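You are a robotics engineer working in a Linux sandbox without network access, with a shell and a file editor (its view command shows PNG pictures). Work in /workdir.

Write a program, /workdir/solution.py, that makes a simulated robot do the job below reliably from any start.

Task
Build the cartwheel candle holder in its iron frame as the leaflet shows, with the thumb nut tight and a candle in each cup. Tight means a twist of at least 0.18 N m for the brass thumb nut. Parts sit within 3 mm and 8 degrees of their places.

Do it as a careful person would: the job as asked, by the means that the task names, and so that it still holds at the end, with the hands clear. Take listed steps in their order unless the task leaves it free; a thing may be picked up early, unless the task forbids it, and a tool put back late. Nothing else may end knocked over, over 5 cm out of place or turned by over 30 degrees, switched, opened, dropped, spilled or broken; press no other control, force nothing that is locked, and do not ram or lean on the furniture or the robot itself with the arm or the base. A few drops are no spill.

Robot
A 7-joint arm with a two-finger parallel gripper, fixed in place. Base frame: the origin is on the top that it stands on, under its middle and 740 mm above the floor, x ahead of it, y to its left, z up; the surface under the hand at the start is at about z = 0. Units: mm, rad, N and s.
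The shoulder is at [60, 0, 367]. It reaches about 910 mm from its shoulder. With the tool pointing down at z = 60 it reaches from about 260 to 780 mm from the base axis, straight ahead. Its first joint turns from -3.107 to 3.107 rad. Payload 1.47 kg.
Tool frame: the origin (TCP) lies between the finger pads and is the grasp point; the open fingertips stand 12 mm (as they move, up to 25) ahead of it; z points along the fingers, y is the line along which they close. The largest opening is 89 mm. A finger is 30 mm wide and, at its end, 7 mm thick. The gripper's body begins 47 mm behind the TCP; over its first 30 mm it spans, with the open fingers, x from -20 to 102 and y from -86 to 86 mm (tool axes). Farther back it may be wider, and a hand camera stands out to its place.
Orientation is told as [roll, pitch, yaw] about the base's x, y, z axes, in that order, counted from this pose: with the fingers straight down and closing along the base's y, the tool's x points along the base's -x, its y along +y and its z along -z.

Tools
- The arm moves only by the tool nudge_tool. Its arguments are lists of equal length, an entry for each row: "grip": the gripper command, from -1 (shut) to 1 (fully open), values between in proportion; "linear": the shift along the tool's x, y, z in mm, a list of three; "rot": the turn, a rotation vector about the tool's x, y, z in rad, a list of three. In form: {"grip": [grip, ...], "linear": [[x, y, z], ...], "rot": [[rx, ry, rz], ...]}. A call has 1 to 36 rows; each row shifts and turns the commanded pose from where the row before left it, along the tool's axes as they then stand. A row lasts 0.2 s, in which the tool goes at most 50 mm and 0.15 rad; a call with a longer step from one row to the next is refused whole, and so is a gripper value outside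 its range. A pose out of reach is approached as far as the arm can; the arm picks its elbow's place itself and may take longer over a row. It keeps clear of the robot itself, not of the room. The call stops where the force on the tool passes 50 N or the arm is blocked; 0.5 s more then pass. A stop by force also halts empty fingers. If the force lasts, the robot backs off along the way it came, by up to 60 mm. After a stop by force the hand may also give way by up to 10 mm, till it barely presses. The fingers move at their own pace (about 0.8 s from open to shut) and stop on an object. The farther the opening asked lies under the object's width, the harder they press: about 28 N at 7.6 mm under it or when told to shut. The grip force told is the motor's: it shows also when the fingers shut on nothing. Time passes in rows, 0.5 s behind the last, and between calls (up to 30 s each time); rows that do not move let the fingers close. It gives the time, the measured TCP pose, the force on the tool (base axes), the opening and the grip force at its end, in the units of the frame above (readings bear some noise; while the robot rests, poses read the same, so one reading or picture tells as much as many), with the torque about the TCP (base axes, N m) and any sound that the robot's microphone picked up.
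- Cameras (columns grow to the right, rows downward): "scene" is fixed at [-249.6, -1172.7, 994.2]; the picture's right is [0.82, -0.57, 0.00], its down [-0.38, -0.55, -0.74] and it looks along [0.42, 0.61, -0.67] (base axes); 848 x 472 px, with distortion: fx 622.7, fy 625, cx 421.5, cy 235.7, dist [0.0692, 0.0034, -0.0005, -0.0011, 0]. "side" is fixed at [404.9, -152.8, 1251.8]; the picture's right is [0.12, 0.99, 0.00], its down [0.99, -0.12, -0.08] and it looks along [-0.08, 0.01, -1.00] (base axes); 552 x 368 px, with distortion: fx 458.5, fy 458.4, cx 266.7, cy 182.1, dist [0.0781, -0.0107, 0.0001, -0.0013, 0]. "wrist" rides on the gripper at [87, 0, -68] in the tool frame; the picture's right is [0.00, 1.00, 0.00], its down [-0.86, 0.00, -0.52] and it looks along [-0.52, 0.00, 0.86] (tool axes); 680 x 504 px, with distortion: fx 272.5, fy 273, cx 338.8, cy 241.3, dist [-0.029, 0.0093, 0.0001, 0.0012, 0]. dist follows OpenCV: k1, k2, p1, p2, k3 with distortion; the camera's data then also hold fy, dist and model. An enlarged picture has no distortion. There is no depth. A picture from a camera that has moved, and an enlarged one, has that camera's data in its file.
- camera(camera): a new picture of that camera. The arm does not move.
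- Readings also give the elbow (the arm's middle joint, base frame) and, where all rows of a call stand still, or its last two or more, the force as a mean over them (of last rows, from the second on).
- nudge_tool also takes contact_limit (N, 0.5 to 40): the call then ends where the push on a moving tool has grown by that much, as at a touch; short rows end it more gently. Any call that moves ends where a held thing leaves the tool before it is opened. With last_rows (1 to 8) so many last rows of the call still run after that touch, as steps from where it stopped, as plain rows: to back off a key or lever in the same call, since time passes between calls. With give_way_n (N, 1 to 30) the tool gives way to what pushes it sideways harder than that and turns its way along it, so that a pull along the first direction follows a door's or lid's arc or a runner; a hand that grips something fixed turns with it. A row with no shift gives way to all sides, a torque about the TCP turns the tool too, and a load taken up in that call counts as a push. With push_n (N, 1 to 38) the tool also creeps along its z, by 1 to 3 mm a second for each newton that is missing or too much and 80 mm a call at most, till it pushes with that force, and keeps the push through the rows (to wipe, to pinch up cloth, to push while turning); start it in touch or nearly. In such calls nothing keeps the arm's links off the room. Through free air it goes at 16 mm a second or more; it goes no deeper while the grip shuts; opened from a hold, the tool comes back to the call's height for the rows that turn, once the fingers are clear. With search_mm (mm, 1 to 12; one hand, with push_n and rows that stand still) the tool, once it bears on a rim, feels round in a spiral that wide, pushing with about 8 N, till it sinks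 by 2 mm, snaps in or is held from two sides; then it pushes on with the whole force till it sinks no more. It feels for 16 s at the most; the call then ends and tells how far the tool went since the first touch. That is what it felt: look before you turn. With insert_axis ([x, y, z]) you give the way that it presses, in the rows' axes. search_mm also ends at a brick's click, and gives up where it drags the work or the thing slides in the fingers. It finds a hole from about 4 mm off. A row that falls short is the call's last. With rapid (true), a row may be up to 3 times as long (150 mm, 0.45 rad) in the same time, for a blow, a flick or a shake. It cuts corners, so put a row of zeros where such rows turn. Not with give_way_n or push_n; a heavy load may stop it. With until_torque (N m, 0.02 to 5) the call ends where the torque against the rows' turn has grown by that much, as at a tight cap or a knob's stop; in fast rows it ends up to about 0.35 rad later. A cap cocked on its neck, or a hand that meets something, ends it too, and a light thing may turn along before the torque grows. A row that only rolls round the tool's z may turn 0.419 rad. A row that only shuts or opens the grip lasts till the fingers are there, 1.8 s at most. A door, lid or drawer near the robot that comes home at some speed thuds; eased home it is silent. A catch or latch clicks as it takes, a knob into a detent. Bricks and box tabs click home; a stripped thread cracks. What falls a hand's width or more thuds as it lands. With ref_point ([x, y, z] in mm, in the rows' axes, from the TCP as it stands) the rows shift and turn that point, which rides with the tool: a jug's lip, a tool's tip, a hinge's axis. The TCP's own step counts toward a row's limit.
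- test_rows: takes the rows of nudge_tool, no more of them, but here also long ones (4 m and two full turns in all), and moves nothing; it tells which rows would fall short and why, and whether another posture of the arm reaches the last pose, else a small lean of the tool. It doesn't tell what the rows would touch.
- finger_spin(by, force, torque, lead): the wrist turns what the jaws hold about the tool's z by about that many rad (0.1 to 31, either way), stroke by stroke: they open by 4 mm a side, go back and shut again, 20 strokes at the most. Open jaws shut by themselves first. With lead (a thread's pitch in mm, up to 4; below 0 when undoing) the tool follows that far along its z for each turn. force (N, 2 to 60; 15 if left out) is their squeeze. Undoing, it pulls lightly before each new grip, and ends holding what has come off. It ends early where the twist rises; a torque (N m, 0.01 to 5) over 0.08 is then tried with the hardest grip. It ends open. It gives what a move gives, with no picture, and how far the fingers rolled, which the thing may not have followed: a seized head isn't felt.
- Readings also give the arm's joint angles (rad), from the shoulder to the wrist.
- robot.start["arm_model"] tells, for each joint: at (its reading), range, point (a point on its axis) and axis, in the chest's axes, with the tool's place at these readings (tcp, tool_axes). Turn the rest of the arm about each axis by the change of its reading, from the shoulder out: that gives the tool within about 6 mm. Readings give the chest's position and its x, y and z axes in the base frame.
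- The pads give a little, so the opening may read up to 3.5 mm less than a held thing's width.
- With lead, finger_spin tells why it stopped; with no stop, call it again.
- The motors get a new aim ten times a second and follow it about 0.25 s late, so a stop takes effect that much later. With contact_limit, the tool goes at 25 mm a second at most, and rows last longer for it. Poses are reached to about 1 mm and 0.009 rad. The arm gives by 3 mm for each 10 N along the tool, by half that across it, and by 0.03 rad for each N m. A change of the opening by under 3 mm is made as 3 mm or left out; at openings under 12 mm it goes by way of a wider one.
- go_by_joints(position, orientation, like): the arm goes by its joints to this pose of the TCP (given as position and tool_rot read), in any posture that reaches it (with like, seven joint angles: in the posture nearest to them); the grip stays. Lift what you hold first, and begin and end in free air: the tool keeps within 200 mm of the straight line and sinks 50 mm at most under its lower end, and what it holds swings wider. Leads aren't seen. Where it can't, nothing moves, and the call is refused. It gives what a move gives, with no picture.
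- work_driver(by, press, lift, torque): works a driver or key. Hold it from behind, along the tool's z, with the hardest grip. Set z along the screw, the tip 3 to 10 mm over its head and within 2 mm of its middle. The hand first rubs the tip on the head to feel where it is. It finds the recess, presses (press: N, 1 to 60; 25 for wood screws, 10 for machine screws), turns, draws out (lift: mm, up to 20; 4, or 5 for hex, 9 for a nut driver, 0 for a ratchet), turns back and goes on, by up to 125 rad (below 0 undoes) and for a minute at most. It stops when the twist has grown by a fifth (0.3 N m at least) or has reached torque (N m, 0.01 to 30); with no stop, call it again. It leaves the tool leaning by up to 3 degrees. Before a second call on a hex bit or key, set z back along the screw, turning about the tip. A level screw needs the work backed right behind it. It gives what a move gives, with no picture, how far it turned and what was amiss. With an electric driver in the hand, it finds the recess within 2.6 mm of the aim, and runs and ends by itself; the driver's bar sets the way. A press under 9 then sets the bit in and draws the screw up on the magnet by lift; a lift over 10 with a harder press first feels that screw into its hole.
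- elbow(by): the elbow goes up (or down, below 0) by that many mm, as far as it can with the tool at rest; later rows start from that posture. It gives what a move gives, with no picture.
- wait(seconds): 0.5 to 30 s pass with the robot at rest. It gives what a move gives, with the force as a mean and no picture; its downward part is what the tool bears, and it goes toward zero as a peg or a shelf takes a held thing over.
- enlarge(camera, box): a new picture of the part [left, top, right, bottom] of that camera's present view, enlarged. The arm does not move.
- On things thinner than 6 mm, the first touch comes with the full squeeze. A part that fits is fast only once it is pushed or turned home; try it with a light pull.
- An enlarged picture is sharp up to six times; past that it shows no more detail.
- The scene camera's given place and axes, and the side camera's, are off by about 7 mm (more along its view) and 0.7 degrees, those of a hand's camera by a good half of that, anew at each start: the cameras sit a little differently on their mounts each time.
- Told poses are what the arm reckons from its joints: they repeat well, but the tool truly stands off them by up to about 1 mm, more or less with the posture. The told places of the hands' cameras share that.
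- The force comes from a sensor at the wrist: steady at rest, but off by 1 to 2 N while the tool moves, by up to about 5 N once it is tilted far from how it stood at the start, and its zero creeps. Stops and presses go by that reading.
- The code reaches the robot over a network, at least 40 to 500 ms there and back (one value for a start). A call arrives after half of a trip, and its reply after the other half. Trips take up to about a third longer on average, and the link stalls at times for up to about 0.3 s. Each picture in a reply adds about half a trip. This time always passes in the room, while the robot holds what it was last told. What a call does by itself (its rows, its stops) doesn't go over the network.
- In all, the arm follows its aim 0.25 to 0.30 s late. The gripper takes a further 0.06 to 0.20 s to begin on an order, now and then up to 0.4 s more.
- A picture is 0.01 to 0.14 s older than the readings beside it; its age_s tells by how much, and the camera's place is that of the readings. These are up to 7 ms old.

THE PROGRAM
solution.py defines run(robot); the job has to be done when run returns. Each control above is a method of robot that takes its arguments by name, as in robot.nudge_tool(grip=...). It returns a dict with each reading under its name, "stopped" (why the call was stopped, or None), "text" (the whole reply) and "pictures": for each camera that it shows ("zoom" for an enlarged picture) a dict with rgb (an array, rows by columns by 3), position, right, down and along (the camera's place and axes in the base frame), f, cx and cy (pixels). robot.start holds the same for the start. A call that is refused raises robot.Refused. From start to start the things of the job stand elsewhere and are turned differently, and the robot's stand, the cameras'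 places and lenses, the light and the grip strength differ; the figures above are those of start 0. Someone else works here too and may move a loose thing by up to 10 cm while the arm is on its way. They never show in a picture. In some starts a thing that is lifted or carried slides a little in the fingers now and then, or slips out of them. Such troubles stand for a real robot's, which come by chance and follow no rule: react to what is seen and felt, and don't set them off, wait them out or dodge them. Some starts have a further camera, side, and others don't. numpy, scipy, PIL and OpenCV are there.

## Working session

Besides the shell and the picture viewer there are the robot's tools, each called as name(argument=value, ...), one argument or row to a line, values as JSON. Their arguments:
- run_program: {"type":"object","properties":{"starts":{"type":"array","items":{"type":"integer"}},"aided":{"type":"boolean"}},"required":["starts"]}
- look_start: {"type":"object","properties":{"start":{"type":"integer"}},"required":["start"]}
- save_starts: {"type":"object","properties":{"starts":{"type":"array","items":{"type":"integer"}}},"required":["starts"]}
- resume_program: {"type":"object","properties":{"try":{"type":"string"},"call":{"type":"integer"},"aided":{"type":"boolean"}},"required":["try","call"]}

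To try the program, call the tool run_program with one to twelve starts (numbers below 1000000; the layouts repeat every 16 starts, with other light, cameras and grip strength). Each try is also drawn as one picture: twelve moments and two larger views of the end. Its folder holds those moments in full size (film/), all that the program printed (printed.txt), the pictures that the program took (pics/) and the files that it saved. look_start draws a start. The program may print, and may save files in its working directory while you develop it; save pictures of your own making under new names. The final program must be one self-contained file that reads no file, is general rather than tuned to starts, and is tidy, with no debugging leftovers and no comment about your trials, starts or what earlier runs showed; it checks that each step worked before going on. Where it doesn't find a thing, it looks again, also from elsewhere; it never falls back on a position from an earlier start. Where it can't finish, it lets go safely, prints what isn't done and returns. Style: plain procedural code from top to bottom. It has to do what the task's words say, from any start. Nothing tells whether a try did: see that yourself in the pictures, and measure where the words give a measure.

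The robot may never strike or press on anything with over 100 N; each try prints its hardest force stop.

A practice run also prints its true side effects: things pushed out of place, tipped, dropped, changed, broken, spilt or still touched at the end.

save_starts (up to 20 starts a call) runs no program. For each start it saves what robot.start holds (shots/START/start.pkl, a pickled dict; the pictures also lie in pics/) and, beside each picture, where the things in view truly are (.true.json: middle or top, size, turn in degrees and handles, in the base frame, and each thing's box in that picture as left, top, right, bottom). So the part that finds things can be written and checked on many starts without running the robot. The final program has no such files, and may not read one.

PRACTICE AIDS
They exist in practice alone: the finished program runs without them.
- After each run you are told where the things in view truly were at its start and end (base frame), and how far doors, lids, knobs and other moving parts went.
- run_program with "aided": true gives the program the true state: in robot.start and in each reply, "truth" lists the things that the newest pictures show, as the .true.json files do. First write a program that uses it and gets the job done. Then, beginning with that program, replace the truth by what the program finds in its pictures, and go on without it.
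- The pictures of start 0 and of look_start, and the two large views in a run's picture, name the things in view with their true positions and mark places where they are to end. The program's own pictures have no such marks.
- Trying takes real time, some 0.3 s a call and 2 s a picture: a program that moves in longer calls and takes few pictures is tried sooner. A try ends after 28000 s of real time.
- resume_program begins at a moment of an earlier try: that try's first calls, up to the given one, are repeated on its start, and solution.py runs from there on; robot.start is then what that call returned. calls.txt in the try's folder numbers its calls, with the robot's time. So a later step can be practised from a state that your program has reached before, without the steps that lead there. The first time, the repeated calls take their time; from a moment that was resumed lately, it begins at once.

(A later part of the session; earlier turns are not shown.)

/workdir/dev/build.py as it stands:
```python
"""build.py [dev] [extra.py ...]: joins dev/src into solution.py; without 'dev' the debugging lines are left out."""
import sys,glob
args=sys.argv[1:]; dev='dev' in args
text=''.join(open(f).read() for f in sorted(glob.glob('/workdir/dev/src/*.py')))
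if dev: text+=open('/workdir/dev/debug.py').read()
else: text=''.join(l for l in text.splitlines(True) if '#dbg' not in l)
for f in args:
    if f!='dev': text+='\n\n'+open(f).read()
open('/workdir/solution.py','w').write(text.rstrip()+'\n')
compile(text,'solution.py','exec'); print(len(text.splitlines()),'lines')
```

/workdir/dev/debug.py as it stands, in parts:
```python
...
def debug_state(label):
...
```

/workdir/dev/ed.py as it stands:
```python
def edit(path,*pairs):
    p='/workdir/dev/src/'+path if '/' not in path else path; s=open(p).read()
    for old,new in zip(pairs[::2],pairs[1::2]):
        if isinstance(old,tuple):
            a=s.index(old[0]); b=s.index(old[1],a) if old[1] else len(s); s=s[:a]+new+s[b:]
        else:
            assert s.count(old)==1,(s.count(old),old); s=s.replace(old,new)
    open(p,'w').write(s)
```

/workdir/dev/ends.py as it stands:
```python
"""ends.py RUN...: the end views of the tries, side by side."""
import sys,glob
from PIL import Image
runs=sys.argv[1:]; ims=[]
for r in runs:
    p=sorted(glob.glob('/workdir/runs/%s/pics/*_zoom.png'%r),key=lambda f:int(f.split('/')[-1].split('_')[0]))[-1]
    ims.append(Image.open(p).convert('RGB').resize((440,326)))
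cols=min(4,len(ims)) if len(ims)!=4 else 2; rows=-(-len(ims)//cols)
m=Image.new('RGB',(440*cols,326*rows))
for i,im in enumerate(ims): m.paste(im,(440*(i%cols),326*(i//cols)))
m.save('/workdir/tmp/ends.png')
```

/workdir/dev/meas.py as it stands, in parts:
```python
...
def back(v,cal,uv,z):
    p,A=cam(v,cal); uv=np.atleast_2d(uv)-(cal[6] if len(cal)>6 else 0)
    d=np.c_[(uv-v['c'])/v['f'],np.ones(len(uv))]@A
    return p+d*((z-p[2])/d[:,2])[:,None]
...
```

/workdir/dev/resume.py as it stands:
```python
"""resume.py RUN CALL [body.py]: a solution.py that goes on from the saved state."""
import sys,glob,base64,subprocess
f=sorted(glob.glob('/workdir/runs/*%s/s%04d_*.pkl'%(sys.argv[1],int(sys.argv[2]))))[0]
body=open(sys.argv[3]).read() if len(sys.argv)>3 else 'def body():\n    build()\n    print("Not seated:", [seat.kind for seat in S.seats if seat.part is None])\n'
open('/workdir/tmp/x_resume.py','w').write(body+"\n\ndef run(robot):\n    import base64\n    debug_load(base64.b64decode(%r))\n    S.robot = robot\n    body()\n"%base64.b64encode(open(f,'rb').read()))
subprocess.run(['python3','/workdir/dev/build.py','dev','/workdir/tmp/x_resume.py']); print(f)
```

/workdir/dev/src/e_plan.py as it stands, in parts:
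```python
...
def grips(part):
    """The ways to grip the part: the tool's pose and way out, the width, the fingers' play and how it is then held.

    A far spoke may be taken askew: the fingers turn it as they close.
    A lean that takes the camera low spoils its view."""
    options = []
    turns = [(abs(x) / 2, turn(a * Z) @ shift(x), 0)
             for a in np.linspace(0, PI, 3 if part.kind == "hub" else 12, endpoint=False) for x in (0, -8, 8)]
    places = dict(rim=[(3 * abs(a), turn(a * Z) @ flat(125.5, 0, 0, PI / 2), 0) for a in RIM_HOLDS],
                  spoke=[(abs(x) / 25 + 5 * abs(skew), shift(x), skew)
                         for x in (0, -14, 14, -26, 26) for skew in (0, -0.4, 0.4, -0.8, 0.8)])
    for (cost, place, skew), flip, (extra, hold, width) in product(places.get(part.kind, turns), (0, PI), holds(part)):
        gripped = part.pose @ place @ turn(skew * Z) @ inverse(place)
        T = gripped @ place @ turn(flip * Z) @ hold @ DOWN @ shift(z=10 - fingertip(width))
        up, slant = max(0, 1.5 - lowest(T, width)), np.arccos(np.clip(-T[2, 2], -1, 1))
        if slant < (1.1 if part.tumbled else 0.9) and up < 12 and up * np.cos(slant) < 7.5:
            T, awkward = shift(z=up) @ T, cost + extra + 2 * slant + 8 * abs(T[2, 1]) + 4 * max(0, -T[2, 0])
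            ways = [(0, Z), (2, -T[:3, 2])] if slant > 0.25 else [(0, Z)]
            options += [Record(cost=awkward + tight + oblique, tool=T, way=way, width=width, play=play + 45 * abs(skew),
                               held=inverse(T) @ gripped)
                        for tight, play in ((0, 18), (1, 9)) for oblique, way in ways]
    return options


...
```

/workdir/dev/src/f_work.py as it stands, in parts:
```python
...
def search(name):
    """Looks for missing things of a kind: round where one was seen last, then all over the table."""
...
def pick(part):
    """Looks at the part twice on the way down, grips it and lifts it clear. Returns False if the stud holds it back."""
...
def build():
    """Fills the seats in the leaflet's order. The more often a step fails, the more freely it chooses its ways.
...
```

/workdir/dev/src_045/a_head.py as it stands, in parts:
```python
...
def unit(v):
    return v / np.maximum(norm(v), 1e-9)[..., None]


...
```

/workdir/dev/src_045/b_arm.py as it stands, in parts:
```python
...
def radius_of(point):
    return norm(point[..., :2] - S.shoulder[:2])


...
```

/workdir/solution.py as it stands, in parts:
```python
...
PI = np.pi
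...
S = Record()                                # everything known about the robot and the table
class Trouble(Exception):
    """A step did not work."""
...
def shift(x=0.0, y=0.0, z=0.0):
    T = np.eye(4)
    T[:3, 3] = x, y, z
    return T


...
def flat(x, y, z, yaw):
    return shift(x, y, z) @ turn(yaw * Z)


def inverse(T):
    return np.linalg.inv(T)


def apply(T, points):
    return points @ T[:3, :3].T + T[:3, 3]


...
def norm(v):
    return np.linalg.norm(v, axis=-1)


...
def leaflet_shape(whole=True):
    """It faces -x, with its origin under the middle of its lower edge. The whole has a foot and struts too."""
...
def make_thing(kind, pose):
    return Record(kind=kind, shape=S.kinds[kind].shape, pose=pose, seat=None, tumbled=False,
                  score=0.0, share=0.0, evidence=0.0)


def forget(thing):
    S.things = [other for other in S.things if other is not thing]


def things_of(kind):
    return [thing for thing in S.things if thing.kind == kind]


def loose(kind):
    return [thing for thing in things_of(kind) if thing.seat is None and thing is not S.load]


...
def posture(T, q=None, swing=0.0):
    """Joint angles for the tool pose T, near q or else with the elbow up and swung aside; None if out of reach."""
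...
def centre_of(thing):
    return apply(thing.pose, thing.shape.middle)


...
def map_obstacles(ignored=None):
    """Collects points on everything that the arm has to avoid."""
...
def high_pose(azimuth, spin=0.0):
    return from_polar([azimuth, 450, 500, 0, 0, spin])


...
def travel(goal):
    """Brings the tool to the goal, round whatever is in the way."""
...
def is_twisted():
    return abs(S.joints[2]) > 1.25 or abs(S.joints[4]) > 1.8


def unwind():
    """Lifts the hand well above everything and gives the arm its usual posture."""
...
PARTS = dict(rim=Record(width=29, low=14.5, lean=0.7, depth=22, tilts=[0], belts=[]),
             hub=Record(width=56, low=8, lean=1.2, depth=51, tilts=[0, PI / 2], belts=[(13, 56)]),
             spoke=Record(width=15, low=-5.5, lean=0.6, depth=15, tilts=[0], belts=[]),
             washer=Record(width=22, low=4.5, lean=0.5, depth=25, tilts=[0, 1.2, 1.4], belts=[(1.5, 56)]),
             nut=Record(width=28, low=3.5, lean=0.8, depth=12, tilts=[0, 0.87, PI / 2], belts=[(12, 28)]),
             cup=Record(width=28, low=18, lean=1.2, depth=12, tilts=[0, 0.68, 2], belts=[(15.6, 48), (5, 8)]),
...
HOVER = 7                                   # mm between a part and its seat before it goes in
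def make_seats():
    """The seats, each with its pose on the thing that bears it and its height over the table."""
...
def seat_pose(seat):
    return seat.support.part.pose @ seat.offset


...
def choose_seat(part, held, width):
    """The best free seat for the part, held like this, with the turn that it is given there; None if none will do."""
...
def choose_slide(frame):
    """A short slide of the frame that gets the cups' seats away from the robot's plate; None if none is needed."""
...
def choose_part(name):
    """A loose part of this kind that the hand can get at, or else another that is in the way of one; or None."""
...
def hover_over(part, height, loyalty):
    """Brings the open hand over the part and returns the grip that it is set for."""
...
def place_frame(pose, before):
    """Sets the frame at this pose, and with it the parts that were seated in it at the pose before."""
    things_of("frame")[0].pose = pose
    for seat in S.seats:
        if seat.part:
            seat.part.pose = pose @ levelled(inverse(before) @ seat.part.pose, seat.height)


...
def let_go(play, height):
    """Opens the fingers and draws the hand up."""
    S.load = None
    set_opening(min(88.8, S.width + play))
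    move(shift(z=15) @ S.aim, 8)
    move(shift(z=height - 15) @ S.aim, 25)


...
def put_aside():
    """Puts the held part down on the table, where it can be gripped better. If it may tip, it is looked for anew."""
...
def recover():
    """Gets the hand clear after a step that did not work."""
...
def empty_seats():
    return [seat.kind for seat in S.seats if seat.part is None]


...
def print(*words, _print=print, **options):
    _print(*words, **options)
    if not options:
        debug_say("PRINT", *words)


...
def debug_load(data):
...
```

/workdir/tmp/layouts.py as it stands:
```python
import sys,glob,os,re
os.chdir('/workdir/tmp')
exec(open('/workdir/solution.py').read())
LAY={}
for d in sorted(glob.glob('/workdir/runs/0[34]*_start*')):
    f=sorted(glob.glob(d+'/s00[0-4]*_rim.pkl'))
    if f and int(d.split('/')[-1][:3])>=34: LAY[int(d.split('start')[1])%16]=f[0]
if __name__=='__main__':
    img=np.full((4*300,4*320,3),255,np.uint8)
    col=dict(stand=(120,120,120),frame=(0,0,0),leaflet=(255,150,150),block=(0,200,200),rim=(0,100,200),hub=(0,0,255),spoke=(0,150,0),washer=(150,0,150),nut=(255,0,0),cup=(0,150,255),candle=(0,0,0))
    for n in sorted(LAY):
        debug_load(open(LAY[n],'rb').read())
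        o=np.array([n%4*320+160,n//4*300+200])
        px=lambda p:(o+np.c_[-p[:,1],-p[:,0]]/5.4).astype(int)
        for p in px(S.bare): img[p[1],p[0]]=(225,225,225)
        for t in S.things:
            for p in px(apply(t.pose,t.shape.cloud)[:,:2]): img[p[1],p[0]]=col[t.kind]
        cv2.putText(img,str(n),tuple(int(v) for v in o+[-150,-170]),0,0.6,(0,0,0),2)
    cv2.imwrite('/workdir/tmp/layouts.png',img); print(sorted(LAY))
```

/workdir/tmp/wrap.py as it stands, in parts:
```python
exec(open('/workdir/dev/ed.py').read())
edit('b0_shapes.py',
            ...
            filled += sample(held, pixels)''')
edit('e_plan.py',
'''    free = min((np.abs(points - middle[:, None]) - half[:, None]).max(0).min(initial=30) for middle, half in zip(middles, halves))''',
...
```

View /workdir/tmp/layouts.png

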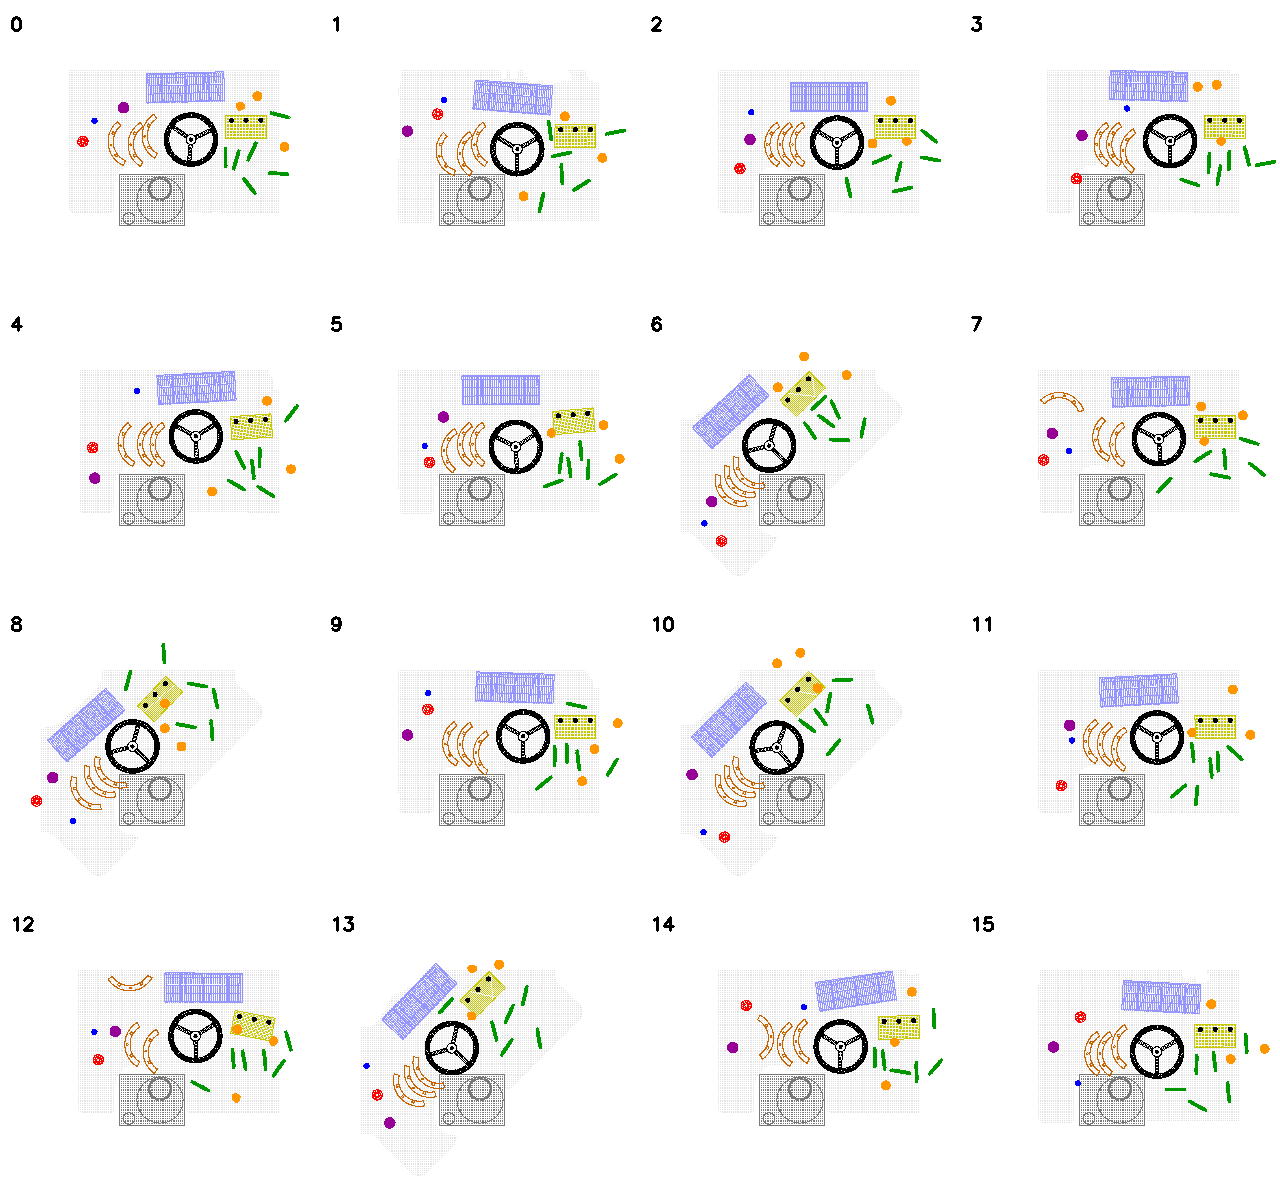

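```bash
cd /workdir && export OMP_NUM_THREADS=1 OPENBLAS_NUM_THREADS=1 && cp solution.py tmp/sol_dev.py && sed -i "s#/workdir/solution.py#/workdir/tmp/sol_dev.py#" tmp/layouts.py && cat > tmp/stress.py <<'EOF'
import sys,time,pickle
src=open('/workdir/tmp/layouts.py').read().split("if __name__")[0]; exec(src)
AB=flat(-70,71,0,PI/4); famB={6,8,10,13}
debug_say=lambda *a:None; debug_travel=lambda *a:None
pool={k:[] for k in ('hub','washer','nut','spoke','cup')}; big={}
for n in LAY:
    debug_load(open(LAY[n],'rb').read()); back=inverse(AB) if n in famB else np.eye(4)
    for t in S.things:
        if t.kind in pool and t.pose[2,3]<9: pool['hub' if t.kind in('washer','nut') else t.kind].append(apply(back,t.pose[:3,3])[:2])
    big[n]=[(t.kind,back@t.pose) for t in S.things if t.kind in('frame','block','rim','leaflet','candle')]
pool['washer']=pool['nut']=pool['hub']; pool['cup']+=pool['spoke'][::3]; pool['spoke']+=pool['cup'][::3]
def follow(poses,**o):
    q=S.joints
    for T in poses:
        n=posture(T,q); q=q if n is None else n
    S.aim=S.tool=poses[-1]; S.joints=q; S.gap=S.width if S.load else S.opening
def straighten(az): S.aim=S.tool=high_pose(az); S.joints=posture(S.aim)
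def layout(seed):
    rng=np.random.default_rng(seed); B=rng.random()<0.45
    while True:
        debug_load(open(LAY[6 if B else 0],'rb').read()); S.things=S.things[:1]; to=AB if B else np.eye(4)
        def free(t,gap=3):
            pts=apply(t.pose,t.shape.cloud)
            if any(o.kind=='frame' and norm(pts[:,:2]-o.pose[:2,3]).min()<147 for o in S.things): return False
            if any(o.kind in('leaflet','block') and (np.abs(apply(inverse(o.pose),pts)[:,:2]-([80,0] if o.kind=='leaflet' else 0))<([84,214] if o.kind=='leaflet' else [65,113])).all(1).any() for o in S.things): return False
            map_obstacles(); return S.tree.query(pts)[0].min()>gap
        ok=True
        for kinds in (('frame',),('leaflet',),('block','candle'),('rim',)):
            n=rng.choice([m for m in LAY if kinds[0] not in('rim','frame') or (m in famB)==B or rng.random()<0.3])
            for k,p in sorted(big[n],key=lambda e:e[0]):
                if k in kinds:
                    t=Record(kind=k,shape=leaflet_shape(),pose=to@p,seat=None) if k=='leaflet' else make_thing(k,to@p)
                    ok=ok and (k=='candle' or free(t,2)); S.things.append(t)
        if ok: break
    for k in pool:
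        for i in range(S.kinds[k].count):
            while True:
                if k=='cup' and i==0 and rng.random()<0.25:
                    b=things_of('block')[0]; c=apply(inverse(b.pose),things_of('candle')[0].pose[:3,3])
                    S.things.append(make_thing(k,b.pose@shift(-c[0],rng.choice([-80,0,80]),10.5))); break
                p=pool[k][rng.integers(len(pool[k]))]+rng.normal(size=2)*35
                t=make_thing(k,to@flat(*p,0,rng.uniform(0,7))@S.kinds[k].rests[int(k=='cup' and rng.random()<0.25)])
                c=centre_of(t)
                if norm(c[:2])<810 and free(t,8) and not(-150<c[0]<150 and -140<c[1]<228): S.things.append(t); break
    S.frame_home=things_of('frame')[0].pose[:2,3]; make_seats(); S.load=None; S.opening=S.gap=88.8; straighten(0)
    S.whim=S.failures=0; S.dice=np.random.default_rng(0)
    return B
def step(name,notes):
    fresh=S.load is None
    if S.failures%4==3 or fresh and (S.failures>1 or is_twisted()): unwind()
    if fresh and name in('rim','washer'):
        f=things_of('frame')[0]; sl=choose_slide(f)
        if sl is not None: place_frame(sl@f.pose,f.pose); notes.append('slide')
    if fresh:
        part=choose_part(name)
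        if part is None: raise Trouble('nogrip %s %s'%(name,[centre_of(p).round().tolist() for p in loose(name)]))
        hover_over(part,105,0); g=hover_over(part,45,1.0)
        if g.cost>6: notes.append('%s cost %.1f'%(part.kind,g.cost))
        follow([g.tool]); S.load,S.held,S.width=part,g.held,g.width
        follow([shift(*(30 if part.kind=='candle' else np.clip(part.pose[2,3]+15,20,55))*g.way)@S.aim])
    part=S.load; map_obstacles(part)
    ch=part.kind==name and (fresh or S.failures%2==0) and choose_seat(part,S.held,S.width)
    if ch:
        P=seat_pose(ch.seat)@ch.spin; travel(shift(z=PARTS[name].depth+HOVER)@P@inverse(S.held)); follow([P@inverse(S.held)])
        part.pose=P; part.seat=ch.seat; ch.seat.part=part; let_go(9,65)
    else:
        notes.append('aside '+part.kind); put_aside()
if __name__=='__main__':
  for seed in map(int,sys.argv[1:]):
    t0=time.process_time(); B=layout(seed); notes=[]
    while empty_seats() and S.failures<6:
        e=empty_seats(); S.whim=0.4*max(0,S.failures-1)
        try: step(e[0],notes)
        except Trouble as t: notes.append('%s: %s'%(e[0],t)); recover()
        S.failures=0 if len(empty_seats())<len(e) else S.failures+1
    print(seed,'B' if B else 'A','FAIL '+empty_seats()[0] if empty_seats() else 'ok',round(time.process_time()-t0),sorted(set(notes)),flush=True)
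EOF
(timeout 560 python3 tmp/stress.py $(seq 0 2 30) > tmp/st_a.txt 2>&1 &) ; timeout 560 python3 tmp/stress.py $(seq 1 2 31) > tmp/st_b.txt 2>&1; cat tmp/st_a.txt tmp/st_b.txt | cut -c1-220
```

```text
0 A ok 163 []
2 B ok 70 ['slide']
4 A ok 111 []
6 A ok 115 []
1 A ok 155 ['aside cup', 'cup cost 10.7']
3 B ok 84 []
5 A ok 219 ['spoke cost 6.6']
```

```bash
cd /workdir && export OMP_NUM_THREADS=1 OPENBLAS_NUM_THREADS=1; python3 tmp/stress.py $(seq 8 2 86) > tmp/st_a.txt 2>&1 & python3 tmp/stress.py $(seq 7 2 85) > tmp/st_b.txt 2>&1; wait; echo done
```

```text
Still running in the background as job /tmp/bash_jobs.1000/ccf37b289349 (pid 11718).
```

```bash
cd /workdir && sleep 570; cat tmp/st_a.txt tmp/st_b.txt | wc -l; cat tmp/st_a.txt tmp/st_b.txt | grep -v "\[\]$" | grep -v "\['slide'\]$" | cut -c1-220
```

```text
35
8 B ok 108 ['slide', 'spoke cost 7.8']
12 B ok 102 ['spoke: there is no free way']
14 A ok 103 ['cup cost 7.2']
16 A ok 90 ['spoke cost 6.9']
18 B ok 119 ['aside nut', 'nut cost 9.4', 'slide']
28 A ok 199 ['aside nut', 'nut cost 8.6', 'spoke cost 9.7']
13 A ok 154 ['spoke cost 6.3']
17 A FAIL spoke 188 ['spoke: nogrip spoke [[475.0, -402.0, 8.0]]']
19 B ok 195 ['aside nut', 'nut cost 9.3', 'slide']
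```

```bash
cd /workdir && export OMP_NUM_THREADS=1 OPENBLAS_NUM_THREADS=1; cat > tmp/draw_seed.py <<'EOF'
exec(open('/workdir/tmp/stress.py').read().split("if __name__=='__main__':\n  for seed")[0])
seeds=list(map(int,sys.argv[1::3])); ims=[]
col=dict(stand=(120,120,120),frame=(0,0,0),leaflet=(255,150,150),block=(0,200,200),rim=(0,100,200),hub=(0,0,255),spoke=(0,150,0),washer=(150,0,150),nut=(255,0,0),cup=(0,150,255),candle=(0,0,0))
for seed,x,y in zip(seeds,sys.argv[2::3],sys.argv[3::3]):
    layout(seed); img=np.full((400,400,3),255,np.uint8); c=np.array([float(x),float(y)])
    for t in S.things:
        p=apply(t.pose,t.shape.cloud)[:,:2]-c; p=(200+np.c_[-p[:,1],-p[:,0]]/1.0).astype(int); p=p[((p>=0)&(p<400)).all(1)]
        for q in p: cv2.circle(img,tuple(map(int,q)),1,col[t.kind],-1)
    ims.append(img)
cv2.imwrite('/workdir/tmp/seed.png',np.hstack(ims))
EOF
python3 tmp/draw_seed.py 17 475 -402
```

```text
(no output)
```

View /workdir/tmp/seed.png

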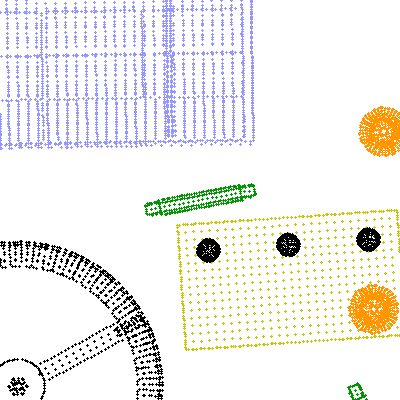

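```bash
cd /workdir && export OMP_NUM_THREADS=1 OPENBLAS_NUM_THREADS=1; cat > tmp/clear.py <<'EOF'
exec(open('/workdir/tmp/layouts.py').read().split("if __name__")[0])
import collections; d=collections.defaultdict(list)
for n in sorted(LAY):
    debug_load(open(LAY[n],'rb').read())
    for t in S.things:
        if t.kind in('spoke','cup','hub','nut','washer') and t.pose[2,3]<9:
            for o in S.things:
                if o is not t: d[t.kind,o.kind].append(round(cKDTree(apply(o.pose,o.shape.cloud)[:,:2]).query(apply(t.pose,t.shape.cloud)[:,:2])[0].min()))
for k,v in sorted(d.items()):
    if min(v)<45: print(k,sorted(v)[:6])
EOF
python3 tmp/clear.py
```

```text
('cup', 'block') [0, 0, 0, 0, 0, 0]
('cup', 'candle') [38, 40, 42, 47, 50, 52]
('cup', 'frame') [23, 23, 32, 37, 39, 77]
('cup', 'leaflet') [31, 37, 38, 42, 55, 64]
('cup', 'spoke') [28, 35, 36, 38, 42, 45]
('hub', 'nut') [42, 46, 49, 74, 86, 90]
('hub', 'stand') [0, 60, 72, 84, 113, 173]
('nut', 'hub') [42, 46, 49, 74, 86, 90]
('nut', 'leaflet') [31, 66, 98, 146, 196, 225]
('nut', 'stand') [1, 125, 160, 174, 238, 253]
('nut', 'washer') [40, 70, 83, 90, 105, 130]
('spoke', 'block') [15, 18, 19, 20, 22, 22]
('spoke', 'candle') [39, 50, 56, 61, 68, 68]
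('spoke', 'cup') [28, 35, 36, 38, 42, 45]
('spoke', 'frame') [28, 33, 39, 39, 41, 42]
('spoke', 'leaflet') [28, 31, 70, 71, 197, 200]
('spoke', 'spoke') [22, 22, 23, 23, 23, 23]
('spoke', 'stand') [37, 68, 98, 102, 114, 116]
('washer', 'nut') [40, 70, 83, 90, 105, 130]
('washer', 'rim') [27, 37, 43, 53, 54, 59]
```

```bash
sleep 575; cd /workdir; cat tmp/st_a.txt tmp/st_b.txt | wc -l
```

```text
56
```

```bash
cd /workdir; cat tmp/st_a.txt tmp/st_b.txt | wc -l; cat tmp/st_a.txt tmp/st_b.txt | grep -v "\[\]$" | grep -v "\['slide'\]$" | awk '$1>28 || $3=="FAIL"' | cut -c1-200; pgrep -fc stress.py
```

```text
77
52 A ok 109 ['cup cost 7.2']
56 A ok 156 ['spoke cost 7.9']
60 B ok 154 ['slide', 'spoke cost 6.4']
66 A ok 157 ['spoke cost 7.2']
72 A ok 152 ['spoke cost 6.5']
17 A FAIL spoke 188 ['spoke: nogrip spoke [[475.0, -402.0, 8.0]]']
41 A ok 140 ['aside cup', 'aside nut', 'cup cost 10.3', 'nut cost 12.2']
45 A ok 124 ['aside cup', 'cup cost 11.6']
55 A ok 173 ['spoke cost 7.6']
67 B ok 157 ['cup cost 7.0', 'slide']
77 A ok 129 ['spoke cost 6.5']
1
```

```bash
cd /workdir && pkill -f stress.py; export OMP_NUM_THREADS=1 OPENBLAS_NUM_THREADS=1; python3 - <<'EOF'
exec(open('/workdir/dev/ed.py').read())
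edit('e_plan.py','for x in (0, -14, 14, -26, 26) for skew','for x in (0, -14, 14, -26, 26, -40, 40) for skew')
EOF
python3 dev/build.py dev; cp solution.py tmp/sol_dev.py; cat > tmp/tight.py <<'EOF'
exec(open('/workdir/tmp/stress.py').read().split("if __name__=='__main__':\n  for seed")[0])
def tight(seed):
    rng=np.random.default_rng(seed+1000); B=layout(seed)
    near,k=[('stand','nut'),('stand','hub'),('stand','washer'),('stand','spoke'),('stand','cup'),('block','spoke'),('block','spoke'),('block','cup'),('leaflet','nut'),('leaflet','spoke')][seed%10]
    order=list(PARTS)
    for seat in S.seats:
        if order.index(seat.kind)<order.index(k):
            p=loose(seat.kind)[0]; p.pose=seat_pose(seat); p.seat=seat; seat.part=p
    for p in loose(k): forget(p)
    clouds=[(o,cKDTree(apply(o.pose,o.shape.cloud)[:,:2])) for o in S.things]; to=AB if B else np.eye(4)
    least=dict(stand=0.5,block=13 if k=='spoke' else 4,candle=33,leaflet=26,frame=22)
    while True:
        p=pool[k][rng.integers(len(pool[k]))]+rng.normal(size=2)*70
        t=make_thing(k,to@flat(*p,0,rng.uniform(0,7))@S.kinds[k].rests[int(k=='cup' and rng.random()<0.25)]); c=centre_of(t)
        if norm(c[:2])>810 or -138<c[0]<138 and -130<c[1]<217: continue
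        if any(o.kind=='frame' and norm(c[:2]-o.pose[:2,3])<150 or o.kind in('leaflet','block') and (np.abs(apply(inverse(o.pose),c)[:2]-([80,0] if o.kind=='leaflet' else 0))<([84,214] if o.kind=='leaflet' else [65,113])).all() for o in S.things): continue
        pts=apply(t.pose,t.shape.cloud[::6])[:,:2]; d=[(o.kind,tree.query(pts)[0].min()) for o,tree in clouds]
        if all(v>least.get(n,22) for n,v in d) and any(n==near and v<least[n]+10 for n,v in d): break
    S.things.append(t); return B,near,k,t
if __name__=='__main__':
  for seed in map(int,sys.argv[1:]):
    t0=time.process_time(); B,near,k,t=tight(seed); notes=[]; n0=len(empty_seats()); c=centre_of(t).round()
    while len(empty_seats())==n0 and S.failures<5:
        S.whim=0.4*max(0,S.failures-1)
        try: step(k,notes)
        except Trouble as e:
            notes.append(str(e)[:24]); recover()
            if 'nogrip' in str(e): break
        S.failures+=1
    print(seed,'B' if B else 'A',near,k,c,'tilt' if t.pose[2,2]<0.9 else '','FAIL' if len(empty_seats())==n0 else 'ok',round(time.process_time()-t0),sorted(set(notes)),flush=True)
EOF
(timeout 560 python3 tmp/stress.py 17 > tmp/st_a.txt 2>&1;  timeout 330 python3 tmp/tight.py $(seq 50 99) >> tmp/st_a.txt 2>&1 ) & timeout 560 python3 tmp/tight.py $(seq 0 49) > tmp/st_b.txt 2>&1; wait; cat tmp/st_a.txt tmp/st_b.txt | wc -l;  cat tmp/st_a.txt tmp/st_b.txt | grep -v "\[\]$" | cut -c1-160
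```

```text
2055 lines
41
17 A ok 224 ['aside spoke', 'spoke cost 10.8']
50 A stand nut [110. 232.  11.]  ok 48 ['aside nut', 'nut cost 12.0']
60 B stand nut [-161.  159.   11.]  ok 63 ['aside nut', 'nut cost 11.8']
Traceback (most recent call last):
  File "/workdir/tmp/tight.py", line 25, in <module>
    try: step(k,notes)
         ~~~~^^^^^^^^^
  File "<string>", line 55, in step
  File "<string>", line 1271, in choose_part
ZeroDivisionError: integer modulo by zero
0 A stand nut [141. 164.  11.]  ok 39 ['aside nut', 'nut cost 12.8']
2 B stand washer [-75. 251.   6.]  ok 12 ['slide']
9 A leaflet spoke [ 687. -389.    8.]  FAIL 13 ['nogrip spoke [[687.0, -3']
10 A stand nut [156. 185.  11.]  ok 51 ['aside nut', 'nut cost 9.7']
Traceback (most recent call last):
  File "/workdir/tmp/tight.py", line 25, in <module>
    try: step(k,notes)
         ~~~~^^^^^^^^^
  File "<string>", line 55, in step
  File "<string>", line 1271, in choose_part
ZeroDivisionError: integer modulo by zero
```

```bash
cd /workdir && export OMP_NUM_THREADS=1 OPENBLAS_NUM_THREADS=1; sed -i 's/^def straighten(az)/def lose(t,p): t.tumbled=False\ndef straighten(az)/' tmp/stress.py; tail -n 6 tmp/st_a.txt | head -1; grep -c . tmp/st_a.txt; grep " ok \|FAIL" tmp/st_a.txt | tail -1;  grep " ok \|FAIL" tmp/st_b.txt | tail -1
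cat > tmp/draw_tight.py <<'EOF'
exec(open('/workdir/tmp/tight.py').read().rsplit("if __name__",1)[0])
ims=[]
col=dict(stand=(120,120,120),frame=(0,0,0),leaflet=(255,150,150),block=(0,200,200),rim=(0,100,200),hub=(0,0,255),spoke=(0,150,0),washer=(150,0,150),nut=(255,0,0),cup=(0,150,255),candle=(0,0,0))
for seed in map(int,sys.argv[1:]):
    B,near,k,part=tight(seed); img=np.full((260,260,3),255,np.uint8); c=centre_of(part)[:2]
    for t in S.things:
        p=apply(t.pose,t.shape.cloud)[:,:2]-c; p=(130+np.c_[-p[:,1],-p[:,0]]/1.5).astype(int); p=p[((p>=0)&(p<260)).all(1)]
        for q in p: cv2.circle(img,tuple(map(int,q)),1,col[t.kind],-1)
    d=unit(S.shoulder[:2]-c); cv2.line(img,(130,130),(int(130-120*d[1]),int(130-120*d[0])),(0,0,255),1); cv2.putText(img,str(seed),(5,20),0,0.6,(0,0,0),2); img[:,-1]=0
    ims.append(img)
cv2.imwrite('/workdir/tmp/seed.png',np.hstack(ims))
EOF
timeout 540 python3 tmp/tight.py $(seq 70 129) > tmp/st_c.txt 2>&1 & timeout 540 python3 tmp/tight.py $(seq 20 49) $(seq 130 160) > tmp/st_d.txt 2>&1; wait; cat tmp/st_c.txt tmp/st_d.txt | wc -l;  cat tmp/st_c.txt tmp/st_d.txt | grep -v "\[\]$" | cut -c1-160
```

```text
  File "/workdir/tmp/tight.py", line 25, in <module>
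21
62 A stand washer [151. 166.   6.]  ok 18 []
12 B stand washer [-98. 247.   6.]  ok 9 []
50
70 B stand nut [-117.  222.   11.]  ok 59 ['aside nut', 'nut cost 13.5']
74 A stand cup [ -49. -149.   16.]  ok 40 ['cup cost 10.7']
80 A stand nut [155. 194.  11.]  ok 41 ['aside nut', 'nut cost 9.5']
81 B stand hub [-42. 221.  13.]  ok 13 ['hub cost 10.4']
83 B stand spoke [ 157. -111.    7.]  ok 17 ['spoke cost 6.5']
88 B leaflet nut [218. 573.  11.]  ok 58 ['aside nut', 'nut cost 8.8']
90 B stand nut [-136.  238.   11.]  ok 97 ['aside nut', 'nut cost 10.2']
20 B stand nut [-105.  239.   11.]  ok 66 ['aside nut', 'nut cost 10.2']
22 B stand washer [-165.  237.    6.]  ok 19 ['slide']
30 B stand nut [-145.  200.   11.]  ok 84 ['aside nut', 'nut cost 14.6']
31 A stand hub [ 56. 225.  13.]  ok 11 ['hub cost 8.8']
32 B stand washer [-72. 232.   6.]  ok 18 ['slide']
33 B stand spoke [156. -27.   8.]  ok 17 ['spoke cost 8.0']
34 B stand cup [ 147. -144.   16.]  ok 33 ['cup cost 9.2']
40 A stand nut [135. 232.  11.]  ok 59 ['aside nut', 'nut cost 9.9']
```

```bash
cd /workdir && export OMP_NUM_THREADS=1 OPENBLAS_NUM_THREADS=1; (timeout 500 python3 tmp/tight.py 13 > tmp/st_c.txt 2>&1; python3 tmp/draw_tight.py 9 13 63) & timeout 500 python3 tmp/tight.py 63 > tmp/st_d.txt 2>&1; wait; cat tmp/st_c.txt tmp/st_d.txt
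```

```text
13 A stand spoke [  81. -143.    7.]  ok 22 ['aside spoke', 'there is no free way']
63 A stand spoke [  39. -131.    7.]  ok 58 ['aside spoke', 'there is no free way', 'there is no room to put ']
```

View /workdir/tmp/seed.png

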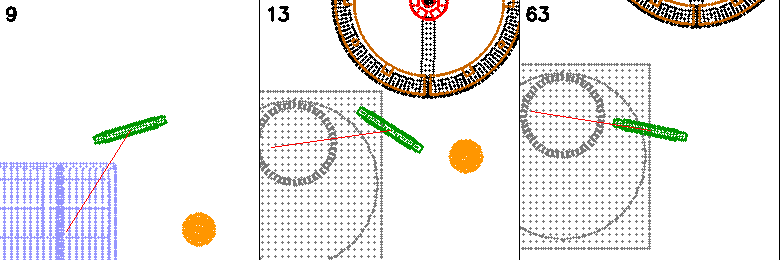

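```bash
cd /workdir && ls runs/048_start71/s0*.pkl | sed 's#.*/##' | tr '\n' ' '; cat > tmp/flip.py <<'EOF'
def body():
    global choose_seat
    kind = empty_seats()[0]
    real, tilts, lean = choose_seat, PARTS[kind].tilts, PARTS[kind].lean
    choose_seat = lambda *a: None
    part = min(loose(kind), key=lambda p: abs(radius_of(centre_of(p)) - 450) + 1000 * (p.pose[2, 2] < 0.9))
    PARTS[kind].lean = 1.2
    for _ in range(4):
        PARTS[kind].tilts = [t for t in (PI, 2.6, 2.2, 2, 1.8, PI / 2) if t > np.arccos(part.pose[2, 2].clip(-1, 1)) + 0.2]
        part.tumbled = True
        pick(part)
        put_aside()
        search(kind)
        part = things_of(kind)[-1]
        print("staged", centre_of(part).round(), part.pose[:3, 2].round(2))
        if part.pose[2, 2] < -0.8:
            break
    choose_seat, PARTS[kind].tilts, PARTS[kind].lean = real, tilts, lean
    debug_state("flipped")
    first = next(seat for seat in S.seats if seat.part is None)
    S.seats = [seat for seat in S.seats if seat.part or seat is first]
    build()
    print("Not seated:", empty_seats())
EOF
python3 dev/resume.py 048_start71 $(ls runs/048_start71/s0*_cup.pkl | head -1 | sed 's#.*/s0*##; s#_.*##') tmp/flip.py
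```

```text
s0028_rim.pkl s0048_rim.pkl s0066_rim.pkl s0087_hub.pkl s0107_spoke.pkl s0131_spoke.pkl s0151_spoke.pkl s0171_spoke.pkl s0191_spoke.pkl s0210_spoke.pkl s0233_washer.pkl s0254_nut.pkl s0267_screw.pkl s0335_cup.pkl s0355_cup.pkl s0374_cup.pkl s0393_candle.pkl s0412_candle.pkl s0431_candle.pkl 2087 lines
/workdir/runs/048_start71/s0335_cup.pkl
```

resume_program(
  try="048_start71",
  call=335,
)

```text
start 71: the program ran to its end; ended at 1282 s after 136 calls; force stops 0; side effects: none; picture: runs/049_start71/film.png
truly, at the start (base frame, mm): iron wheel frame middle [329.0, -210.0, 32.0], turned 4.0 degrees; curved rim piece middle [300.0, 14.0, 13.0], turned 90.0 degrees; brass candle cup middle [316.0, -455.0, 17.0], turned 82.0 degrees; beeswax candle middle [430.0, -435.0, 56.0], turned -90.0 degrees; curved rim piece middle [325.0, 106.0, 13.0], turned 97.0 degrees; brass candle cup middle [504.0, -438.0, 18.0], turned 5.0 degrees; beeswax candle middle [430.0, -515.0, 56.0], turned -90.0 degrees; curved rim piece middle [537.0, 307.0, 13.0], turned -13.0 degrees; brass candle cup middle [457.0, -664.0, 18.0], turned 149.0 degrees; beeswax candle middle [430.0, -595.0, 56.0], turned -90.0 degrees; slotted wheel hub middle [216.0, 413.0, 13.0], turned -6.0 degrees; wheel spoke middle [129.0, -541.0, 8.0], turned 78.0 degrees; wheel spoke middle [81.0, -241.0, 8.0], turned 136.0 degrees; wheel spoke middle [235.0, -447.0, 8.0], turned 122.0 degrees; wheel spoke middle [221.0, -566.0, 8.0], turned 4.0 degrees; wheel spoke middle [166.0, -740.0, 8.0], turned 51.0 degrees
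truly, at the end (base frame, mm): iron wheel frame middle [328.0, -210.0, 32.0], turned 4.0 degrees; curved rim piece middle [272.0, -127.0, 26.0], turned 124.0 degrees; brass candle cup middle [316.0, -455.0, 17.0], turned 82.0 degrees; beeswax candle middle [430.0, -435.0, 56.0], turned -90.0 degrees; curved rim piece middle [428.0, -203.0, 26.0], turned 4.0 degrees; brass candle cup middle [189.0, -432.0, 16.0], turned -162.0 degrees; beeswax candle middle [430.0, -515.0, 56.0], turned -90.0 degrees; curved rim piece middle [285.0, -300.0, 26.0], turned -116.0 degrees; brass candle cup middle [455.0, -201.0, 45.0], turned 169.0 degrees; beeswax candle middle [430.0, -595.0, 56.0], turned -90.0 degrees; slotted wheel hub middle [329.0, -210.0, 26.0], turned -55.0 degrees; wheel spoke middle [323.0, -140.0, 32.0], turned 94.0 degrees; wheel spoke middle [271.0, -250.0, 32.0], turned -146.0 degrees; wheel spoke middle [334.0, -280.0, 32.0], turned 94.0 degrees; wheel spoke middle [265.0, -179.0, 32.0], turned -26.0 degrees; wheel spoke middle [392.0, -241.0, 32.0], turned 154.0 degrees
staged [ 183. -436.   21.] [-0.88  0.04 -0.46]
staged [ 189. -430.   18.] [ 0. -0. -1.]
Trying again, because there is no free way.
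Not seated: []
```

```bash
cd /workdir && grep -v " try " runs/049_start71/log.txt | grep -n "aside\|grip \|PRINT\|examined cup \[.*axis\|gap " | cut -c1-170; ls runs/049_start71/s0*.pkl
```

```text
1:   0.0 c336 p80 cpu18 grip cup [ 504.51 -438.02   18.4 ] cost 26.62 play 18 [ 0.28  0.28 -0.79]
4: 759.8 c338 p81 cpu41 grip cup [ 504.22 -437.35   16.89] cost 25.94 play 18 [ 0.28  0.28 -0.79]
6: 789.5 c343 p82 cpu41 gap 28.7 off [-0.22 -0.87 -0.35] share 0.85
7: 791.1 c344 p82 cpu48 aside cup [ 205.49 -421.1    23.88] axis [-0.87 -0.5   0.  ] slant 1.17
13: 842.6 c360 p87 cpu63 examined cup [ 182.61 -436.11   20.66] axis [-0.88  0.04 -0.46] 0.75 0.56
15: 842.6 c360 p87 cpu63 PRINT staged [ 183. -436.   21.] [-0.88  0.04 -0.46]
16: 842.6 c360 p87 cpu73 grip cup [ 182.61 -436.11   20.66] cost 12.98 play 18 [0.08 0.06 1.29]
20: 864.2 c362 p88 cpu80 grip cup [ 181.87 -436.51   19.57] cost 13.0 play 18 [0.07 0.06 1.31]
23: 879.5 c367 p89 cpu80 gap 46.7 off [-0.47  0.35  0.61] share 0.72
24: 882.1 c368 p89 cpu84 aside cup [ 189.9 -430.1   36. ] axis [-0. -0. -1.] slant 1.15
29: 932.9 c387 p94 cpu100 examined cup [ 188.87 -429.79   18.22] axis [ 0. -0. -1.] 0.87 0.7
31: 932.9 c387 p94 cpu100 PRINT staged [ 189. -430.   18.] [ 0. -0. -1.]
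32: 932.9 c387 p94 cpu240 grip cup [ 188.87 -429.79   18.22] cost 20.32 play 18 [-0.09 -0.74 -0.12]
36: 969.0 c389 p95 cpu306 grip cup [ 188.73 -429.72   17.42] cost 20.34 play 18 [-0.07 -0.74 -0.1 ]
39:1005.9 c394 p96 cpu306 gap 47.3 off [-0.25  0.74  0.21] share 0.95
40:1008.8 c395 p96 cpu307 aside cup [ 198.08 -444.27   28.45] axis [-0.45  0.79 -0.42] slant 0.4
47:1060.8 c414 p101 cpu323 examined cup [ 188.49 -431.42   21.2 ] axis [-0.41  0.81 -0.42] 0.73 0.58
49:1060.8 c414 p101 cpu377 grip cup [ 188.49 -431.42   21.2 ] cost 15.63 play 18 [ 0.14 -0.8   0.19]
50:1060.8 c414 p101 cpu398 PRINT Trying again, because there is no free way.
51:1101.3 c419 p101 cpu440 grip cup [ 188.49 -431.42   21.2 ] cost 15.68 play 18 [ 0.14 -0.8   0.19]
55:1136.4 c421 p102 cpu456 grip cup [ 187.76 -431.58   20.37] cost 15.73 play 18 [ 0.15 -0.79  0.21]
58:1159.7 c426 p103 cpu456 gap 28.7 off [-0.34  0.27 -0.12] share 0.71
59:1162.2 c427 p103 cpu457 aside cup [ 184.24 -439.9     3.08] axis [0.31 0.54 0.78] slant 0.52
63:1212.3 c446 p108 cpu468 examined cup [ 188.97 -431.17   15.85] axis [0.32 0.49 0.81] 0.83 0.72
65:1212.3 c446 p108 cpu470 grip cup [ 457.62 -663.73   16.23] cost 3.36 play 18 [ 0.07 -0.29  0.25]
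68:1229.8 c448 p109 cpu471 grip cup [ 456.97 -662.57   15.24] cost 3.32 play 18 [ 0.07 -0.29  0.25]
71:1241.1 c453 p110 cpu474 gap 28.1 off [ 0.14 -0.27 -0.3 ] share 0.96
72:1254.4 c458 p112 cpu476 held 0.84 [ 0.15  0.41 -0.22] [7.13 6.11 3.48] gap 28.1
81:1261.6 c462 p113 cpu477 held 0.94 [ 0.02  0.04 -0.08] [-1.54  1.62  0.95] gap 28.1
89:1281.5 c472 p117 cpu480 PRINT Not seated: []
runs/049_start71/s0386_cup.pkl
runs/049_start71/s0386_flipped.pkl
runs/049_start71/s0399_cup.pkl
runs/049_start71/s0415_cup.pkl
runs/049_start71/s0431_cup.pkl
```

```bash
cd /workdir && python3 dev/resume.py 048_start71 233 tmp/flip.py
```

```text
2087 lines
/workdir/runs/048_start71/s0233_washer.pkl
```

resume_program(
  try="048_start71",
  call=233,
)

```text
start 71: the program ran to its end; ended at 935 s after 104 calls; force stops 0; side effects: none; picture: runs/050_start71/film.png
truly, at the start (base frame, mm): iron wheel frame middle [329.0, -210.0, 32.0], turned 4.0 degrees; curved rim piece middle [300.0, 14.0, 13.0], turned 90.0 degrees; brass candle cup middle [316.0, -455.0, 17.0], turned 82.0 degrees; beeswax candle middle [430.0, -435.0, 56.0], turned -90.0 degrees; curved rim piece middle [325.0, 106.0, 13.0], turned 97.0 degrees; brass candle cup middle [504.0, -438.0, 18.0], turned 5.0 degrees; beeswax candle middle [430.0, -515.0, 56.0], turned -90.0 degrees; curved rim piece middle [537.0, 307.0, 13.0], turned -13.0 degrees; brass candle cup middle [457.0, -664.0, 18.0], turned 149.0 degrees; beeswax candle middle [430.0, -595.0, 56.0], turned -90.0 degrees; slotted wheel hub middle [216.0, 413.0, 13.0], turned -6.0 degrees; wheel spoke middle [129.0, -541.0, 8.0], turned 78.0 degrees; wheel spoke middle [81.0, -241.0, 8.0], turned 136.0 degrees; wheel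 spoke middle [235.0, -447.0, 8.0], turned 122.0 degrees; wheel spoke middle [221.0, -566.0, 8.0], turned 4.0 degrees; wheel spoke middle [166.0, -740.0, 8.0], turned 51.0 degrees
truly, at the end (base frame, mm): iron wheel frame middle [329.0, -210.0, 32.0], turned 4.0 degrees; curved rim piece middle [273.0, -127.0, 26.0], turned 124.0 degrees; brass candle cup middle [316.0, -455.0, 17.0], turned 82.0 degrees; beeswax candle middle [430.0, -435.0, 56.0], turned -90.0 degrees; curved rim piece middle [428.0, -203.0, 26.0], turned 4.0 degrees; brass candle cup middle [504.0, -438.0, 18.0], turned 5.0 degrees; beeswax candle middle [430.0, -515.0, 56.0], turned -90.0 degrees; curved rim piece middle [286.0, -300.0, 26.0], turned -116.0 degrees; brass candle cup middle [457.0, -664.0, 18.0], turned 149.0 degrees; beeswax candle middle [430.0, -595.0, 56.0], turned -90.0 degrees; slotted wheel hub middle [329.0, -210.0, 26.0], turned -55.0 degrees; wheel spoke middle [324.0, -140.0, 32.0], turned 94.0 degrees; wheel spoke middle [271.0, -250.0, 32.0], turned -146.0 degrees; wheel spoke middle [334.0, -280.0, 32.0], turned 94.0 degrees; wheel spoke middle [266.0, -179.0, 32.0], turned -26.0 degrees; wheel spoke middle [392.0, -241.0, 32.0], turned 154.0 degrees
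staged [326. 355.   7.] [-0.  0. -1.]
Not seated: []
```

```bash
cd /workdir && grep -v " try " runs/050_start71/log.txt | grep "aside\|PRINT\|examined washer \[.*axis\|gap .*off\|seated" | cut -c1-150; python3 dev/ends.py 050_start71; python3 dev/resume.py 048_start71 254 tmp/flip.py
```

```text
 626.2 c241 p71 cpu128 gap 21.5 off [-0.13 -0.22 -0.42] share 0.94
 627.8 c242 p71 cpu133 aside washer [324.43 363.08  30.67] axis [ 0.84 -0.49 -0.23] slant 1.2
 683.5 c261 p76 cpu143 examined washer [321.17 350.86  17.65] axis [ 0.68  0.15 -0.72] 0.24 0.23
 745.8 c285 p87 cpu155 examined washer [325.99 355.15   6.86] axis [-0.  0. -1.] 0.54 0.93
 745.8 c285 p87 cpu155 PRINT staged [326. 355.   7.] [-0.  0. -1.]
 811.8 c292 p89 cpu243 gap 53.9 off [0.28 0.04 0.6 ] share 0.97
 813.8 c293 p89 cpu247 aside washer [326.72 365.46  27.53] axis [ 0.49 -0.85  0.17] slant 1.2
 863.7 c309 p94 cpu255 examined washer [320.56 390.42   6.5 ] axis [0. 0. 1.] 0.59 0.71
 883.0 c316 p96 cpu258 gap 22.0 off [-0.26 -0.01  0.04] share 0.94
 910.7 c329 p100 cpu261 seated? 0.75 0.48 [-0.34  0.11  0.17] 0.0
 910.7 c329 p100 cpu261    fit seated washer [ 327.76 -210.22   45.67] yaw 0.86 score 0.78 p 100
 934.3 c338 p103 cpu264 seated? 0.69 0.69 [-0.11 -0.14  0.53] 0.0
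 934.3 c338 p103 cpu264    fit seated washer [ 328.41 -210.27   46.03] yaw 0.86 score 0.78 p 103
 934.3 c338 p103 cpu264 PRINT Not seated: []
2087 lines
/workdir/runs/048_start71/s0254_nut.pkl
```

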